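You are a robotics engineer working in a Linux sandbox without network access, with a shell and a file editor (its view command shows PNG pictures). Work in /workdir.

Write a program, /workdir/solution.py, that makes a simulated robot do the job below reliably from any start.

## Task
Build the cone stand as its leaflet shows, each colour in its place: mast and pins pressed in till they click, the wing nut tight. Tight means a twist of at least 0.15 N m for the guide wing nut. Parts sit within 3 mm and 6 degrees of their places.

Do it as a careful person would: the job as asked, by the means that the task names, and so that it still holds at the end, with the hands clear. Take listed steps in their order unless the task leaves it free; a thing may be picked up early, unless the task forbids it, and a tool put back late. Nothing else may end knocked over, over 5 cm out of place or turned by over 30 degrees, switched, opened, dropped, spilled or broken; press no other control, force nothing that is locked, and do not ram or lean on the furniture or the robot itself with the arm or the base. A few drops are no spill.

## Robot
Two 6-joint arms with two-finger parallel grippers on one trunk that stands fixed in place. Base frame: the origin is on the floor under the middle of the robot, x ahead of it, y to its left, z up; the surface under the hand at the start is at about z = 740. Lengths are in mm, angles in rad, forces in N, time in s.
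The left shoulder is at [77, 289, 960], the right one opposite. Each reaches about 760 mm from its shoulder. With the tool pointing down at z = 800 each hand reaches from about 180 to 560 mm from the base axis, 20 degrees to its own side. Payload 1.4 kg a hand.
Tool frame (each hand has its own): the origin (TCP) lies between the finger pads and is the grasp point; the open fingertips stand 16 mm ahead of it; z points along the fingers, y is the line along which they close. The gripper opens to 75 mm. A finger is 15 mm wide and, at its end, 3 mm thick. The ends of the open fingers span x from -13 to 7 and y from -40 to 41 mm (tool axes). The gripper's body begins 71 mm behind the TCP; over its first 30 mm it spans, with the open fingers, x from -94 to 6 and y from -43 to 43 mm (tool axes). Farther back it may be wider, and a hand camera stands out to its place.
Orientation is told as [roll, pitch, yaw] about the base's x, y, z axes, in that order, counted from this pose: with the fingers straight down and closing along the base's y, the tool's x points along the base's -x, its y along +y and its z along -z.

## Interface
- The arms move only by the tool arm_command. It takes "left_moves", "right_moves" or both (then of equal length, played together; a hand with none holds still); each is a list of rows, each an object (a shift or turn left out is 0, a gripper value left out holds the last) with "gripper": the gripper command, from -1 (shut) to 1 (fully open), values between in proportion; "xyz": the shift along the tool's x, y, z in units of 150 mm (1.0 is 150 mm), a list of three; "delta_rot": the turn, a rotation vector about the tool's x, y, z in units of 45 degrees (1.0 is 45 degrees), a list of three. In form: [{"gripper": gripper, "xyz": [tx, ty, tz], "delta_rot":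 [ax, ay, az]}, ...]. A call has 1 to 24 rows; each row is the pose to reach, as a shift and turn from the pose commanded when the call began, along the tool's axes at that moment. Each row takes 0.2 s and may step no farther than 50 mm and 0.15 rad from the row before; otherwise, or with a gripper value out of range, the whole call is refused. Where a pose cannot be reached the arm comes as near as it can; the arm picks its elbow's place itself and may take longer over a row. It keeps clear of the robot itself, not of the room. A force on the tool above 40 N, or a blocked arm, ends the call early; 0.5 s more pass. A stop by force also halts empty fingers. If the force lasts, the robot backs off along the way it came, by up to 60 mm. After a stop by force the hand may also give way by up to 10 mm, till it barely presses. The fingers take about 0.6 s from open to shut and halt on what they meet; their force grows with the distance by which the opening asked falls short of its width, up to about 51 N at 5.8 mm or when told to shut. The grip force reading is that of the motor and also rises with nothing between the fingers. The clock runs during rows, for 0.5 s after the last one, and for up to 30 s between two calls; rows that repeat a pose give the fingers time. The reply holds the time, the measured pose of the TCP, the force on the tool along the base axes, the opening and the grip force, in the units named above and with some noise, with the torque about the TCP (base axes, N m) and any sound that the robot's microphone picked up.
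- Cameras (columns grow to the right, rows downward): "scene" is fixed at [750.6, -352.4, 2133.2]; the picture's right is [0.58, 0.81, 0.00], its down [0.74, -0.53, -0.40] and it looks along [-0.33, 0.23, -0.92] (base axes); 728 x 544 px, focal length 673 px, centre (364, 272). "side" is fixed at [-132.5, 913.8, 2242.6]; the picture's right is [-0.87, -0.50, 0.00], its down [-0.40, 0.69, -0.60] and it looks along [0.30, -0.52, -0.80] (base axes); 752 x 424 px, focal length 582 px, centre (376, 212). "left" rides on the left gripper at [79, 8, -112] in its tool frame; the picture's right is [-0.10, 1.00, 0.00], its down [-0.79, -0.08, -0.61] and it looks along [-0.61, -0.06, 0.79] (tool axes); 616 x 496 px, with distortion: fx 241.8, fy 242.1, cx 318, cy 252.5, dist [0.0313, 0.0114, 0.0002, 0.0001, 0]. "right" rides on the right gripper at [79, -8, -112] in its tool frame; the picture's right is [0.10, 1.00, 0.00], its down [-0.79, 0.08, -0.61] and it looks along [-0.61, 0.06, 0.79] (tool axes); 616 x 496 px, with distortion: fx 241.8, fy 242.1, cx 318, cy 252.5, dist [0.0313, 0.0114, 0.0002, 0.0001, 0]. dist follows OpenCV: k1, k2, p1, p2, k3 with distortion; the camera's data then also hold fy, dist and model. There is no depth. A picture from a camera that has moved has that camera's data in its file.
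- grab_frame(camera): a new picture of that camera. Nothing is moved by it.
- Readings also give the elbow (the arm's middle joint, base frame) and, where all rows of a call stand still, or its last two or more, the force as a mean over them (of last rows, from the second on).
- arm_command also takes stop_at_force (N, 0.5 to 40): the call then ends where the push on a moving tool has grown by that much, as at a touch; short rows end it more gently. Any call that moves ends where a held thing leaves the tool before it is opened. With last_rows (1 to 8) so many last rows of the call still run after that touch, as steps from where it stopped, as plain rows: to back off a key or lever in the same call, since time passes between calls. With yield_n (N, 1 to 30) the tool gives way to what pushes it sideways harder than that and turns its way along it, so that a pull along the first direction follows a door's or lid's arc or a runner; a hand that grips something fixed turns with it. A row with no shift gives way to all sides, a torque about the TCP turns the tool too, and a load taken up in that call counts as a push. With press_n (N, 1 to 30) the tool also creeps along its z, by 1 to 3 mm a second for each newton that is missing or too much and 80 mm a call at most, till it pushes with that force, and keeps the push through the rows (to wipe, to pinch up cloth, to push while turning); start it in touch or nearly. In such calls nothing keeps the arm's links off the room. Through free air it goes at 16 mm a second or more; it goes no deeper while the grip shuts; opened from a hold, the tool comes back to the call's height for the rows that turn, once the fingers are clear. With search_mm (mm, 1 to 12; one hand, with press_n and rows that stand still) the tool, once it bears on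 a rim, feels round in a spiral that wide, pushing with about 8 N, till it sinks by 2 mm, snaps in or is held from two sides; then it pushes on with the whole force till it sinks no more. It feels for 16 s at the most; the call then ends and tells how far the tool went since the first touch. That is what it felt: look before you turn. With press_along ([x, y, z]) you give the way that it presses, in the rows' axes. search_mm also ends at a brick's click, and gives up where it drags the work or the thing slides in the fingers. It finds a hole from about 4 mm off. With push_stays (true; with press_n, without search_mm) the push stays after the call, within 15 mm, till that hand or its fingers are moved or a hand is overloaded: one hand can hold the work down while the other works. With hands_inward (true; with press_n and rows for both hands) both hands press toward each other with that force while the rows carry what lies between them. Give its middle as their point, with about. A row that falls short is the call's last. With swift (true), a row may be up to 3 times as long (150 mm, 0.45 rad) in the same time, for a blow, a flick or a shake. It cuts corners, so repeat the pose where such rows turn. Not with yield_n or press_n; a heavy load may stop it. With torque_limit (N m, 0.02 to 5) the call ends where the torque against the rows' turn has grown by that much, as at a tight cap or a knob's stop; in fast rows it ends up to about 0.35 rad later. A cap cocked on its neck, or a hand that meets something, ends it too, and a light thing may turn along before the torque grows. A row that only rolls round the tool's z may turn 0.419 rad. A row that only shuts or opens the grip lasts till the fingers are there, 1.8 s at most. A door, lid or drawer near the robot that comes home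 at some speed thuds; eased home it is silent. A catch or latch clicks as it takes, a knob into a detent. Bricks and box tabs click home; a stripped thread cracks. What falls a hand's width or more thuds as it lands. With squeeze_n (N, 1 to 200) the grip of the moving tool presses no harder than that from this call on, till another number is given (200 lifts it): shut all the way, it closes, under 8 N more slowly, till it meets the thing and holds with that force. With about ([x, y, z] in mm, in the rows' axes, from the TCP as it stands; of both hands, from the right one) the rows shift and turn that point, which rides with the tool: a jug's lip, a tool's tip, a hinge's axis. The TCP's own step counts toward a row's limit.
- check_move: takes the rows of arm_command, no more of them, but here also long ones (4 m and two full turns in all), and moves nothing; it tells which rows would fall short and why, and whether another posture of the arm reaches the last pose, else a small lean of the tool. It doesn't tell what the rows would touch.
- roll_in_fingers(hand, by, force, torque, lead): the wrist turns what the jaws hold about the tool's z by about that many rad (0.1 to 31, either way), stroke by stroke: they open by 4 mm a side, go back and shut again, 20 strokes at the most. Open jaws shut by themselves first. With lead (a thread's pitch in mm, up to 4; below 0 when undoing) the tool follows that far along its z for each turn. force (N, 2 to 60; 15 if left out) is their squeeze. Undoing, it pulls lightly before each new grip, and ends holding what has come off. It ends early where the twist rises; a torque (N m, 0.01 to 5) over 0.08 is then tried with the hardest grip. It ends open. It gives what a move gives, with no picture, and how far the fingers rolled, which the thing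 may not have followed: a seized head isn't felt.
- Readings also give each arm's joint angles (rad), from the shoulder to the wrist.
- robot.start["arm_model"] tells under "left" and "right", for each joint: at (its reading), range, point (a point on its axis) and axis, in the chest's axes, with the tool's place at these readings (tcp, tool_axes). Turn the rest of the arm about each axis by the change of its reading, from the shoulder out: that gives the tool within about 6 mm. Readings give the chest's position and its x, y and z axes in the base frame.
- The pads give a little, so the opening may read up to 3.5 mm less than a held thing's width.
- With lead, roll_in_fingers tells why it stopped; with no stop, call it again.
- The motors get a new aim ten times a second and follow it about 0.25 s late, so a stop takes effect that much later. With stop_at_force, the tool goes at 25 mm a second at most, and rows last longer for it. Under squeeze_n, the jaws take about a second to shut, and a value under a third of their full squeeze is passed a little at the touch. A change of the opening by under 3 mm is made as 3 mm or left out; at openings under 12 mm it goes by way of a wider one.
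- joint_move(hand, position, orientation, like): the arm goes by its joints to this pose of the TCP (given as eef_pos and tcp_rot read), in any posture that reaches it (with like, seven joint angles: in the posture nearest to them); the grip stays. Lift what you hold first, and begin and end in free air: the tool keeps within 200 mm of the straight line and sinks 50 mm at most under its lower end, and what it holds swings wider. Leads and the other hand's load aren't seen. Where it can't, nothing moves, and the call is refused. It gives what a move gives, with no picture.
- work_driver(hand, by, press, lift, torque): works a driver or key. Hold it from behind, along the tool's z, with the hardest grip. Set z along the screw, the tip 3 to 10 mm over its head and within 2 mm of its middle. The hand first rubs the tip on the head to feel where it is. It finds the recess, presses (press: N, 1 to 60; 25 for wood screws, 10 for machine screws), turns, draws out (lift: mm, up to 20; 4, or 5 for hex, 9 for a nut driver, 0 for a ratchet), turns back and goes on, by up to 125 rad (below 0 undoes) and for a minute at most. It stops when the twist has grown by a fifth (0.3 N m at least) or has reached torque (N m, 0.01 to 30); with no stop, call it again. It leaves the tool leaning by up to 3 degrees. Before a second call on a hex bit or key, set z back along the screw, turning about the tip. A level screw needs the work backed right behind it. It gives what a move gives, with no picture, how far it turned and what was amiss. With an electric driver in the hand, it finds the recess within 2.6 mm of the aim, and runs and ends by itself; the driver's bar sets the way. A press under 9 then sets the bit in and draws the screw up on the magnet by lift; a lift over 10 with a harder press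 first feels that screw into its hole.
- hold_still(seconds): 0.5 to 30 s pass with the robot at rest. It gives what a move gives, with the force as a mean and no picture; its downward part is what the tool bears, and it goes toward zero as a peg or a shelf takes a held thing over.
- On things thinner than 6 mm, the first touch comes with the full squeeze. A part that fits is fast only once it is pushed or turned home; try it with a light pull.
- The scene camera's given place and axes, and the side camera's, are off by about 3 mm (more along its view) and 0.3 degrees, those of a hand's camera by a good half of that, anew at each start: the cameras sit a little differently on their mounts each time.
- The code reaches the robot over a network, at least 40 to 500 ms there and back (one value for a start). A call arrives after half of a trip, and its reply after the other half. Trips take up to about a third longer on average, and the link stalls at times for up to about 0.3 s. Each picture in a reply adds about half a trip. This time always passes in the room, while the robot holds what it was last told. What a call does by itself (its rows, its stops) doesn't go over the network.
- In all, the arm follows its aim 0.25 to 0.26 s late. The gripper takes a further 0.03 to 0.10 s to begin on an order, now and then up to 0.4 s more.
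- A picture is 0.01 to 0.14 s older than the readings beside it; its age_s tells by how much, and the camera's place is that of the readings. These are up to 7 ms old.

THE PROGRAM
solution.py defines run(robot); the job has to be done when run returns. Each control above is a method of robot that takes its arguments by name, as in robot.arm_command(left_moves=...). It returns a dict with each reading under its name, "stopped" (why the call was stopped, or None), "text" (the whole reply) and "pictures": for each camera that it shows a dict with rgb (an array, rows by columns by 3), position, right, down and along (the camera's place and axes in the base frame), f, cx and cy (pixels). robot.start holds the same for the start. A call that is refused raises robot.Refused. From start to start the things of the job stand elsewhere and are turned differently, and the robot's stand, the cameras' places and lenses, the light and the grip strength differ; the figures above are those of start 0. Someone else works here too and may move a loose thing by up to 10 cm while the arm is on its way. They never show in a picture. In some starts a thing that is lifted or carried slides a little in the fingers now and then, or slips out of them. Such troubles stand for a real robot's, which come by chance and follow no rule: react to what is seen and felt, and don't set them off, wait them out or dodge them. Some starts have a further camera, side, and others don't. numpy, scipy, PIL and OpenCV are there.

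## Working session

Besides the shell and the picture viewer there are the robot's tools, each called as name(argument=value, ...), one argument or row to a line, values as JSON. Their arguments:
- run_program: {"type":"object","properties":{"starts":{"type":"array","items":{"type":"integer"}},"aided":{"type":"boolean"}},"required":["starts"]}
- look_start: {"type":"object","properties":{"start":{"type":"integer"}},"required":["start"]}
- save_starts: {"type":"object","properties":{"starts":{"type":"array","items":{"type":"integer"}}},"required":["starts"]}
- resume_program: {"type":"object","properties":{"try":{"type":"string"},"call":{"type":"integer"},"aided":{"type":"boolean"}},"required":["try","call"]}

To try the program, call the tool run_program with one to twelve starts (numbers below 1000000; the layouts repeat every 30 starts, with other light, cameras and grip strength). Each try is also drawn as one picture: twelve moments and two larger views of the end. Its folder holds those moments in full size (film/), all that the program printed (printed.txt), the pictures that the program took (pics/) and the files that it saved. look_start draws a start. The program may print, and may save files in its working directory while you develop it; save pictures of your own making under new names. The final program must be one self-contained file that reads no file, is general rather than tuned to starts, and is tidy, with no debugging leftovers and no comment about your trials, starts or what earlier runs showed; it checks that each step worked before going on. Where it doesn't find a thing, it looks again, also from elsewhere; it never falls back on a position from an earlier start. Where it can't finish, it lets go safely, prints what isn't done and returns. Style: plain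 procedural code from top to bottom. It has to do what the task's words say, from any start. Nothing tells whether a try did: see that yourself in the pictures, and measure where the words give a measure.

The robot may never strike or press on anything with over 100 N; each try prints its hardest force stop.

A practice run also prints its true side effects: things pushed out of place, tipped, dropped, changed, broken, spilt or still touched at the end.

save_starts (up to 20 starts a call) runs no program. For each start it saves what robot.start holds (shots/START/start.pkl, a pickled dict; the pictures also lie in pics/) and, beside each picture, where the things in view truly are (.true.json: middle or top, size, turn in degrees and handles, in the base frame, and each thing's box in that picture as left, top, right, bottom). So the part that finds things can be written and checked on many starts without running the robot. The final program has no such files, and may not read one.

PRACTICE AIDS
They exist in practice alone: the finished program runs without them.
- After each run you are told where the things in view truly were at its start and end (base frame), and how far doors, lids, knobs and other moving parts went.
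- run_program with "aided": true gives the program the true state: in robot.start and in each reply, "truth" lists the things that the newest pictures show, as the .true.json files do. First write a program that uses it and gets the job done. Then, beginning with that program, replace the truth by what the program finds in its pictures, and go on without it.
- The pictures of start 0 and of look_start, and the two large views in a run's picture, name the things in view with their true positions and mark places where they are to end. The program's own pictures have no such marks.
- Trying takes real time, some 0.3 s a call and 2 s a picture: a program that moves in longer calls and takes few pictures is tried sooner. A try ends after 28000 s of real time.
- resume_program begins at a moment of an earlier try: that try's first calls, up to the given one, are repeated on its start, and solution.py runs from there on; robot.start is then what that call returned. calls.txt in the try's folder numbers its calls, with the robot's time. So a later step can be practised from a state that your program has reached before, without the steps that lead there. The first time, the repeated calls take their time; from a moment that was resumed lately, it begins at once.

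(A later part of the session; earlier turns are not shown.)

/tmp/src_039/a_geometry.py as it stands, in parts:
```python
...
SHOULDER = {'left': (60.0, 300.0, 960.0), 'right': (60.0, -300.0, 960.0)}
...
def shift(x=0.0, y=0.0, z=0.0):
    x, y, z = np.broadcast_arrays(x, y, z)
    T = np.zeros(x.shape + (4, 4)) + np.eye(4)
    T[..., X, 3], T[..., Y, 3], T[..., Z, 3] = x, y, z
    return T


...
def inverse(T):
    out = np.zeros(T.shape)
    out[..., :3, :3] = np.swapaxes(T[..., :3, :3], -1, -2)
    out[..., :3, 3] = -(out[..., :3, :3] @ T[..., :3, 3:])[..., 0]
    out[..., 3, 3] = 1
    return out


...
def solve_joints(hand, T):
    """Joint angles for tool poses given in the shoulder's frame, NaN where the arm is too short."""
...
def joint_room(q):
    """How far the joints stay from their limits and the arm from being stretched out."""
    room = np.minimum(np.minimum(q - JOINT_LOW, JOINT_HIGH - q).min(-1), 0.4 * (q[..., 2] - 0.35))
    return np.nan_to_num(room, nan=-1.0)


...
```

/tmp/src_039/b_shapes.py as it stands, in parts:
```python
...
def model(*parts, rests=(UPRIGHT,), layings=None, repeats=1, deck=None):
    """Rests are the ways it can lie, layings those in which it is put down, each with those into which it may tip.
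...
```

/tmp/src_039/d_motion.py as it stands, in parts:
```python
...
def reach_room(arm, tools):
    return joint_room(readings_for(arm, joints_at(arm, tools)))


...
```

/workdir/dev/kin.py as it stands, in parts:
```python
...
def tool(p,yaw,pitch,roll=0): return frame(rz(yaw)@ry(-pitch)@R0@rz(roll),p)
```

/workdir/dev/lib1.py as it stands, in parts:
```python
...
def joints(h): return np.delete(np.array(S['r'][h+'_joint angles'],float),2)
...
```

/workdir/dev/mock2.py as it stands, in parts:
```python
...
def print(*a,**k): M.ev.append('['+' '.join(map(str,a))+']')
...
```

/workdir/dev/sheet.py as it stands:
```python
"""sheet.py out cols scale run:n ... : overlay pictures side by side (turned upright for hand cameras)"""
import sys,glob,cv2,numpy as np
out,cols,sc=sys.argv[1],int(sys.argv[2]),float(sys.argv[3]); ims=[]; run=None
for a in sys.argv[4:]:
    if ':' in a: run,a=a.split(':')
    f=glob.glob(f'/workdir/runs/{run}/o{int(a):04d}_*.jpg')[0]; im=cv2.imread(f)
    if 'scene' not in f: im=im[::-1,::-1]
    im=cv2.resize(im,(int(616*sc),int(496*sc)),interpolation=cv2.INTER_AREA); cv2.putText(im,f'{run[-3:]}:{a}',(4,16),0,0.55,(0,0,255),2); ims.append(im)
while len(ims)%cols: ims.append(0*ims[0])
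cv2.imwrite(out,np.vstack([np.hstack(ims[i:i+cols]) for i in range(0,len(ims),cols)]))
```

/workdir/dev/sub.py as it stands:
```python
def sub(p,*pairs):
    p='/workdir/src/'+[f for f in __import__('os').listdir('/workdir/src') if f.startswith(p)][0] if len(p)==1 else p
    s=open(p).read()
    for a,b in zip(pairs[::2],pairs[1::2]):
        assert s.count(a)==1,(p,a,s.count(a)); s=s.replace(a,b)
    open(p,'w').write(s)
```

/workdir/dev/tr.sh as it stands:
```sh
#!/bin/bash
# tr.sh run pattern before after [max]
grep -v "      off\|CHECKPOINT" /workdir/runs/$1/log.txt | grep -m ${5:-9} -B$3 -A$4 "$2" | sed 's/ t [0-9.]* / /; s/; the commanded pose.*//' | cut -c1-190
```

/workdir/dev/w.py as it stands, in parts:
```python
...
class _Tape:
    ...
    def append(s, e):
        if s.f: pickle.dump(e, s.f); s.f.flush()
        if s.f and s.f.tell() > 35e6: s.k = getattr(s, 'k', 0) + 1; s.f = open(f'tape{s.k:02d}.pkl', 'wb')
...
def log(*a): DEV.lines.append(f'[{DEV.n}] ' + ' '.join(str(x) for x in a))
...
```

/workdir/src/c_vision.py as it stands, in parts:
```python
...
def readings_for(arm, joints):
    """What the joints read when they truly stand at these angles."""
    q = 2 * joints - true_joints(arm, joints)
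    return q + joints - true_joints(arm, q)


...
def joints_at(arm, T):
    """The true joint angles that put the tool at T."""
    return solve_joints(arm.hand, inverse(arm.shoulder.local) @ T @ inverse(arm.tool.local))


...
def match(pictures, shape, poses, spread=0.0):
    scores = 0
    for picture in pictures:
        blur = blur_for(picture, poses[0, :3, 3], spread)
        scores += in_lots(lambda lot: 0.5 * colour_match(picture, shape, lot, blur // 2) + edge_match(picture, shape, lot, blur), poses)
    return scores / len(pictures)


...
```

```bash
cd /workdir; python3 - <<'EOF'
import sys; sys.path.insert(0,'/workdir/dev')
from sub import sub
sub('d','''def reach_room(arm, tools):
    return joint_room(readings_for(arm, joints_at(arm, tools)))
''','''def reach_room(arm, tools):
    """The joints need room both as they read and as they stand. Where a stretched elbow makes the two differ much,
    the arm's errors no longer follow their model."""
    read = readings_for(arm, joints_at(arm, tools))
    real = solve_joints(arm.hand, inverse(shift(*SHOULDER[arm.hand])) @ tools @ inverse(arm.tool.local))
    return np.fmin(np.minimum(joint_room(read), joint_room(real) + 0.025), 0.3 - (read - real)[..., 2])
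''')
EOF
dev/tr.sh 039_start102 "TROUBLE the blue has left" 14 0; echo; dev/tr.sh 039_start102 "TROUBLE the white has left" 14 0; echo;  dev/tr.sh 039_start111 "TROUBLE the gold has left" 14 0; echo; dev/tr.sh 039_start106 "TROUBLE the washer has left" 9 0
```

```text
[673] CONFIRM blue 0.69/248 0.46 [2.8 2.7 1. ] [ 0.6 -0.3 -0.6] [0.72 0.76 0.48 0.4  0.38 0.82]
[673] TROUBLE the blue cone stands off the middle
[674]   fit scene 
[674] PLAN blue right 16 0.9 [545.4 -99.5 871.1] [-179.9   50.6 -155.4]
[675]     r 8  [523.2, -111.9, 902.4] F [1.2, -0.1, 2.5] M [-0.04, 0.08, 0.07] w 71.1 0.1
[676]   fit right blue:0.74/177
[676] moved [-0.1 -0.2 -0.7] [ 0.1 -0.3 -0.1] [0.55 0.46 0.25 0.27 0.3  1.23]
[677]     r 4  [536.4, -106.0, 881.9] F [-2.9, -1.6, -0.1] M [-0.04, 0.07, 0.07] w 71.1 0.2
[678]   fit right blue:0.73/165
[678] moved [-0.1 -0.2 -0.6] [ 0.  -0.5 -0. ] [0.43 0.35 0.18 0.22 0.26 1.23]
[679]     r 3  [549.4, -100.3, 876.8] F [-3.1, -2.1, -0.1] M [-0.03, 0.04, -0.01] w 71.1 0.0
[679] off [-0.6  0.7 -1.2] [-0.2  0.4  0. ]
[680]     r 1 {'squeeze_n': 20} [550.7, -100.0, 877.3] F [-1.1, -0.5, 1.3] M [-0.03, 0.04, -0.04] w 46.5 17.3
[681]     r 18  [550.7, -101.2, 928.8] F [-3.0, -1.0, -0.6] M [0.01, -0.02, -0.05] w 11.7 0.1 stopped in row 11 (right hand): the held thing left the tool
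[681] TROUBLE the blue has left the fingers

[687] moved [-0.   0.2  0. ] [-0.2  0.  -0.2] [0.32 0.46 0.21 0.14 0.11 2.57]
[688]     r 4  [353.6, 256.9, 857.2] F [-4.6, -7.0, 0.1] M [0.06, -0.03, -0.06] w 71.4 0.0
[689]   fit right whit:0.66/180
[689] moved [ 0.   0.2 -0. ] [-0.4 -0.  -0.4] [0.27 0.39 0.19 0.14 0.11 2.57]
[690]     r 3  [357.6, 266.6, 848.8] F [-3.9, -7.4, 0.4] M [0.0, -0.02, -0.05] w 71.4 0.0
[690] off [ 0.1 -0.1 -1.5] [-0.1 -0.   0.1]
[691]     r 1 {'squeeze_n': 20} [357.5, 267.4, 849.2] F [-0.7, -0.8, 0.4] M [0.03, 0.03, -0.02] w 47.1 17.6
[692]     r 4  [355.5, 262.3, 852.1] F [-0.2, -0.9, -4.9] M [0.04, -0.04, -0.05] w 47.1 17.2
[693]   fit right whit:0.65/158
[693] in hand [0.7 0.  0.8] [-0.1 -1.   0.1] [0.58 0.32 0.21 0.21 0.38 0.81]
[694]     r 4  [355.1, 260.3, 865.3] F [-1.8, -3.1, -3.0] M [0.09, -0.08, -0.03] w 47.1 17.6
[695]   fit right whit:0.65/158
[695] in hand [1.  0.  0.3] [-0.  -1.6  0.1] [0.53 0.27 0.19 0.18 0.36 0.82]
[696]     r 15  [328.3, 260.7, 969.0] F [-1.8, -3.8, -0.6] M [0.09, -0.03, 0.02] w 11.4 0.1 stopped in row 6 (right hand): the held thing left the tool
[696] TROUBLE the white has left the fingers

[546]     r 11  [309.6, -393.6, 1148.5] F [2.5, 0.5, 1.8] M [-0.02, -0.05, -0.1] w 44.8 0.0
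[547]     l 13  [378.7, 459.7, 864.1] F [-0.8, 0.6, 2.1] M [-0.04, 0.06, -0.03] w 70.9 0.0
[548]   fit left gold:0.72/239
[548] moved [-0.   0.  -0.1] [-0.1 -0.  -0. ] [0.29 0.33 0.16 0.14 0.12 2.46]
[549]     l 4  [389.6, 466.8, 844.1] F [-4.8, -3.1, 1.1] M [-0.03, 0.07, 0.12] w 70.9 0.0
[550]   fit left gold:0.71/179
[550] moved [-0.1  0.1 -0.1] [-0.1 -0.  -0. ] [0.27 0.29 0.14 0.13 0.11 2.45]
[551]     l 3  [397.7, 474.0, 835.7] F [-2.8, -1.8, 1.0] M [0.02, 0.04, 0.07] w 70.9 0.0
[551] off [ 1.3  0.4 -0.9] [-0.1  0.3  0. ]
[552]     l 1 {'squeeze_n': 20} [400.2, 475.2, 836.9] F [-3.0, -1.9, 0.4] M [-0.03, -0.03, 0.04] w 45.4 15.8
[553]     l 5  [396.9, 473.4, 847.6] F [0.7, -0.3, -4.9] M [0.04, -0.06, 0.0] w 45.4 16.4
[554]   fit left gold:0.73/156
[554] in hand [ 1.2 -0.  -0.7] [-0.1 -0.8  0.1] [0.57 0.32 0.2  0.21 0.37 0.81]
[555]     l 13  [506.0, 304.5, 947.4] F [1.8, 0.0, -0.3] M [0.0, 0.02, -0.02] w 18.4 0.1 stopped in row 8 (left hand): the held thing left the tool
[555] TROUBLE the gold has left the fingers

[672]     l 2  [282.1, -222.7, 770.1] F [1.3, -1.6, -1.2] M [0.03, 0.02, 0.04] w 31.8 0.1
[673]     l 2  [283.2, -222.3, 770.4] F [0.3, 0.5, -1.5] M [-0.01, -0.02, 0.04] w 31.8 0.1
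[674]     l 2  [284.1, -223.5, 774.7] F [0.7, -2.0, -2.6] M [-0.01, 0.04, -0.02] w 31.8 0.0
[674] off [-2.3 -0.2 -1.5] [ 0.  -0.2  0. ]
[675]     l 1 {'squeeze_n': 15} [284.3, -223.4, 774.6] F [-0.3, -0.7, 1.0] M [-0.03, 0.0, 0.01] w 16.0 12.7
[676]     l 4  [284.3, -221.8, 787.3] F [-1.1, 0.4, -2.7] M [-0.01, -0.06, 0.06] w 16.0 12.7
[677]   fit left wash:0.70/34
[677] in hand [1.6 0.  1.2] [ 0.  -0.1 -0. ] [0.55 0.29 0.4  0.78 0.72 0.86]
[678]     l 11  [442.4, -127.3, 945.7] F [-0.1, -0.6, 0.2] M [0.04, 0.04, 0.01] w 0.0 15.5 heard: thud stopped in row 10 (left hand): the held thing left the tool
[678] TROUBLE the washer has left the fingers
--
[694]     r 2  [472.7, -275.5, 767.7] F [-2.9, -0.4, 3.1] M [-0.01, 0.04, -0.01] w 32.4 0.0
[695]     r 2  [475.1, -274.7, 767.7] F [-1.7, -0.9, 1.2] M [0.01, 0.04, -0.01] w 32.4 0.0
[695] off [-2.2 -0.6  1.7] [ 0.  -0.6 -0.2]
[696]     r 1 {'squeeze_n': 15} [475.4, -273.2, 767.5] F [-1.2, 0.1, 1.4] M [0.0, 0.07, 0.06] w 15.7 15.6
[697]     r 4  [475.4, -273.7, 781.6] F [0.1, 0.8, -2.7] M [0.06, -0.06, 0.01] w 15.7 15.4
[698]   fit right blue:0.48/22 wash:0.75/39
[698] in hand [ 5.1 -0.1  0.3] [ 0.1  0.8 -0.2] [0.78 0.26 0.23 0.8  1.52 0.83]
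[699]     r 12  [550.6, -51.7, 980.1] F [-5.6, -3.3, -1.5] M [0.0, -0.14, 0.04] w 15.6 15.8
[700]     r 12  [540.3, 23.4, 1040.6] F [0.2, 0.1, 0.4] M [-0.01, 0.03, 0.02] w 0.0 34.3 heard: thud stopped in row 3 (right hand): the held thing left the tool
[700] TROUBLE the washer has left the fingers
--
[746]     r 2  [552.1, -12.7, 764.9] F [-6.2, -2.9, 0.6] M [-0.05, 0.02, -0.04] w 32.0 0.1
[747]     r 2  [551.4, -13.2, 761.5] F [-5.8, -2.0, 1.3] M [-0.07, -0.01, -0.03] w 32.0 0.1
[748]     r 3  [552.1, -12.9, 759.5] F [-0.3, -0.3, 1.3] M [-0.02, 0.05, 0.01] w 32.0 0.0
[748] off [ 0.3 -1.4  1.1] [ 0.2 -0.1 -0.2]
[749]     r 1 {'squeeze_n': 15} [552.7, -13.1, 758.8] F [-7.4, -1.7, 0.9] M [0.02, -0.03, -0.04] w 16.1 12.0
[750]     r 4  [553.1, -13.7, 773.4] F [-1.0, -0.4, -1.5] M [0.03, -0.04, -0.01] w 16.1 11.9
[751]   fit right blue:0.54/36 wash:0.90/32
[751] in hand [2.2 0.  1.3] [ 0.1  0.2 -0.1] [0.83 0.3  0.28 0.81 1.85 0.86]
[752]     r 14  [552.1, -14.6, 948.6] F [-0.8, -0.2, 0.5] M [0.0, 0.01, 0.0] w 0.0 11.7 heard: thud stopped in row 14 (right hand): the held thing left the tool
[752] TROUBLE the washer has left the fingers
```

```bash
cd /workdir; cat > dev/slides.py <<'EOF'
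import sys,re,glob,numpy as np
for r in sys.argv[1:]:
    kind=None; last=None; ev=[]; lifts=0
    for l in open(r+'/log.txt'):
        m=re.match(r'\[(\d+)\] (\w+) (.*)',l)
        if not m: continue
        if m[2]=='PLAN': kind=m[3].split()[0]; last=None
        if m[2]=='in':
            v=np.array(re.findall(r'-?\d+\.?\d*',m[3])[:6],float)
            if last is None:
                lifts+=1
                if np.linalg.norm(v[:3])>3.5 or abs(v[3:]).max()>6: ev.append(f'{m[1]}{kind[:4]}*({v[0]:.0f},{v[2]:.0f},{v[4]:.0f}d)')
            else:
                d=v-last
                if np.linalg.norm(d[:3])>1.5 or abs(d[3:5]).max()>4: ev.append(f'{m[1]}{kind[:4]}({d[0]:.0f},{d[2]:.0f},{d[4]:.0f}d)')
            last=v
        if 'left the fingers' in l: ev.append(f'{m[1]}{kind[:4]}OUT')
    print(r[-3:],lifts,' '.join(ev))
EOF
python3 dev/slides.py runs/039* runs/036* runs/032*
```

```text
101 21 73coll(1,4,3d) 85coll(3,1,-4d) 446pad(-2,-1,21d) 638whit(-1,5,3d) 641whit(2,-2,-2d)
102 18 84coll(0,2,-0d) 242dish(-2,-0,-0d) 346dish*(4,0,0d) 681blueOUT 696whitOUT
103 1 
105 23 199coll(2,2,-2d) 752blue*(6,-2,1d) 882guid(18,-14,-0d) 1020guid(-17,15,-0d) 1084nut*(-10,12,-2d) 1089nut(1,-1,0d) 1098nut(-5,-8,-1d)
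106 21 79coll(1,3,1d) 94coll(2,-1,-2d) 156pin*(3,11,2d) 559blue*(4,4,-1d) 678washOUT 698wash*(5,0,1d) 700washOUT 752washOUT
109 23 376pad*(-4,0,-1d) 433pad*(20,6,1d) 435pad(8,8,0d) 491pad*(5,3,0d) 584hold*(-5,-2,-0d) 710whit(1,-2,-2d) 802nut*(2,4,-3d) 806nut(-6,4,6d)
111 15 121coll(1,2,-3d) 145pin*(8,2,1d) 185pin*(4,1,1d) 450hold*(6,-0,1d) 555goldOUT
114 21 125coll(2,-1,-1d) 133coll(1,-2,-1d) 631whit*(4,1,1d) 787nut(-2,2,3d)
117 22 355pad*(-4,-1,-0d) 381pad*(4,4,-0d) 833nut*(-2,5,-0d)
119 7 128coll(1,1,-2d)
t94 2 
t99 23 86coll(2,2,-0d) 413pad*(13,5,1d) 415pad(7,6,6d) 418pad(0,0,9d) 422pad(5,-1,5d) 425pad(3,-8,-2d)
t62 22 117coll(1,2,-2d)
t63 1 
t67 21 85coll(1,1,-1d) 775nut(1,4,-2d) 783nutOUT
t69 21 40mast*(1,4,0d) 304dish*(-2,-3,-0d) 352pad*(-4,-0,-0d) 406pad*(4,3,0d) 535pad(-2,2,2d) 797guid*(6,-0,-12d)
t82 3 203coll(-10,17,4d) 204collOUT
t32 15 117coll(0,2,-0d) 930pad*(-3,4,3d) 1011pad*(-4,9,-4d) 1030pad(-1,-4,9d)
t33 14 90coll(1,2,-2d) 547pad*(-5,5,-2d) 550pad(-1,1,-0d) 666pad*(-3,8,-3d) 681pad(0,2,8d) 1266hold(-1,1,-0d)
t36 11 90coll(2,1,-0d) 483pad*(-6,4,-1d) 486pad(-1,1,-0d) 538pad*(12,12,-0d) 539padOUT
t37 10 86coll(2,2,-1d) 579pad*(-1,7,-2d) 599pad(-3,0,7d) 646pad*(-3,8,-1d)
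t39 24 168coll(-2,-0,2d) 549padOUT 714pad*(-0,13,14d) 715padOUT 796pad*(10,13,-13d) 797padOUT 1284nut*(-1,8,2d)
t52 0 
```

```bash
cd /workdir; grep -v "\]     [lr] \|      off\|CHECKPOINT" runs/039_start102/log.txt | awk -F'[][]' '$2>=696 && $2<=800' | cut -c1-170 | head -70
```

```text
[696] TROUBLE the white has left the fingers
[697]   fit scene pad:0.52/6
[697] HUNT white
[702]   fit scene 
[705]   fit left 
[710]   fit right 
[715]   fit right 
[715]   fit right whit:0.52/163
[720]   fit right 
[720]   home white 0.29 gain 0.19 [ 0.87 -1.06  0.29  5.53  0.27 -0.25]
[720]   fit right whit:0.15/223
[725]   fit left pad:0.50/34
[725] HUNT white
[729]   fit scene 
[732]   fit left 
[737]   fit right 
[742]   fit left 
[744]   fit left pad:0.47/27
[746]   fit left 
[748]   fit left 
[751]   fit left 
[753]   fit left 
[758]   fit right 
[763]   fit left 
[767]   fit right rack:0.51/179 guid:0.25/145
[770]   fit right pad:0.15/32
[772]   fit right 
[774]   fit right pad:0.50/6
[776]   fit right 
[778]   fit right guid:0.36/20
[780]   fit right 
[782]   fit right 
[784]   fit right 
[786]   fit right 
[789]   fit right 
[789] TROUBLE no white is to be seen
[790]   fit scene 
[790] HUNT white
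[794]   fit scene 
[797]   fit left 
```

```bash
cd /workdir; python3 dev/sheet.py /tmp/s.png 3 1.0 039_start102:702 705 710 715 720 732
```

```text
(no output)
```

View /tmp/s.png

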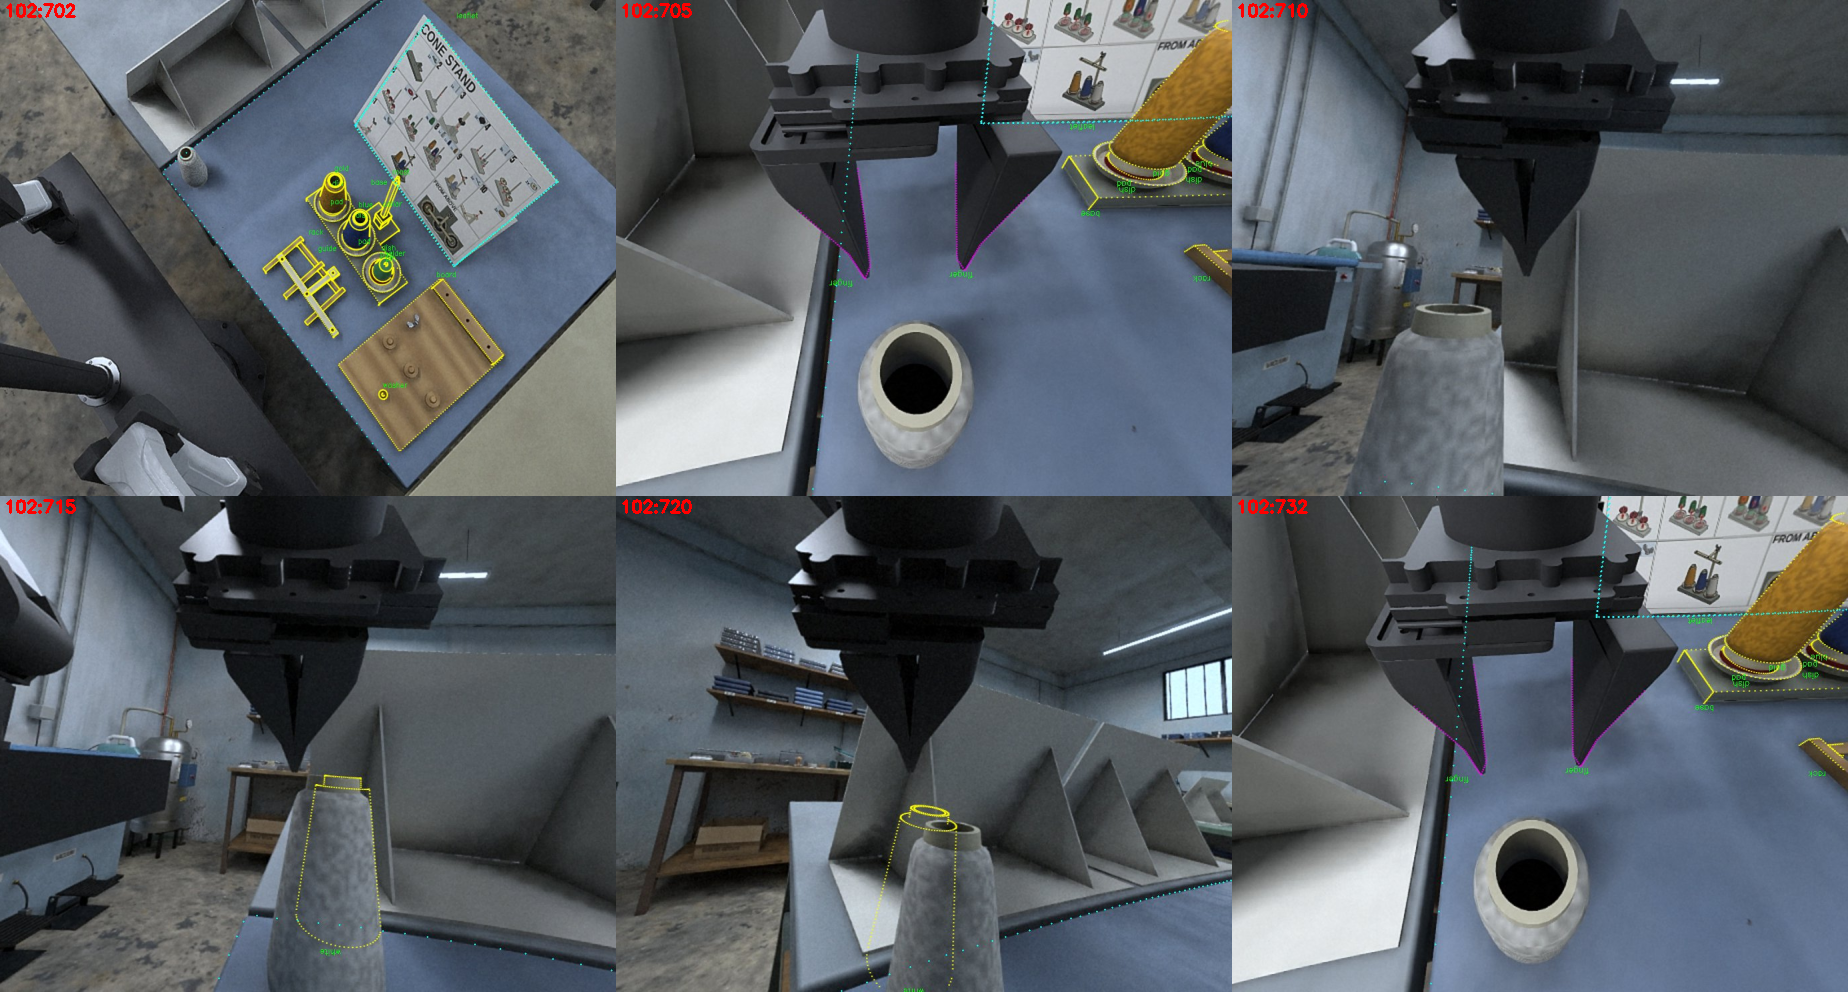

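```bash
cd /workdir; ls; wc -l src/*.py; ls runs | tail -20
```

```text
dev
old
pics
runs
shots
solution.py
src
start0
worlds
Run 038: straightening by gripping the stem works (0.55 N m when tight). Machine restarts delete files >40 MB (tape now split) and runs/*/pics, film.
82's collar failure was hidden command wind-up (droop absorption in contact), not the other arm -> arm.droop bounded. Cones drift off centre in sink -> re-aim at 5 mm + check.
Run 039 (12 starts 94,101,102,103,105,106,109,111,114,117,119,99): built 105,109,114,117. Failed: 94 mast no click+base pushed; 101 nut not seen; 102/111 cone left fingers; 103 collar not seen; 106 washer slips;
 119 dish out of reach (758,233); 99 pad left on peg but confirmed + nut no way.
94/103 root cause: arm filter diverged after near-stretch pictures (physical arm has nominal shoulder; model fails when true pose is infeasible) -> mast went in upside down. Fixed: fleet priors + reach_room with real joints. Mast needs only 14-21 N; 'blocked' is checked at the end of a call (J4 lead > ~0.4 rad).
   163 src/a_geometry.py
   254 src/b_shapes.py
   732 src/c_vision.py
   299 src/d_motion.py
   237 src/e_survey.py
   201 src/f_grasp.py
   410 src/g_job.py
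   222 src/h_nut.py
    46 src/i_run.py
  2564 total
036_start62
036_start63
036_start67
036_start69
036_start82
037_start6
038_start6
039_start101
039_start102
039_start103
039_start105
039_start106
039_start109
039_start111
039_start114
039_start117
039_start119
039_start94
039_start99
040_start94
```

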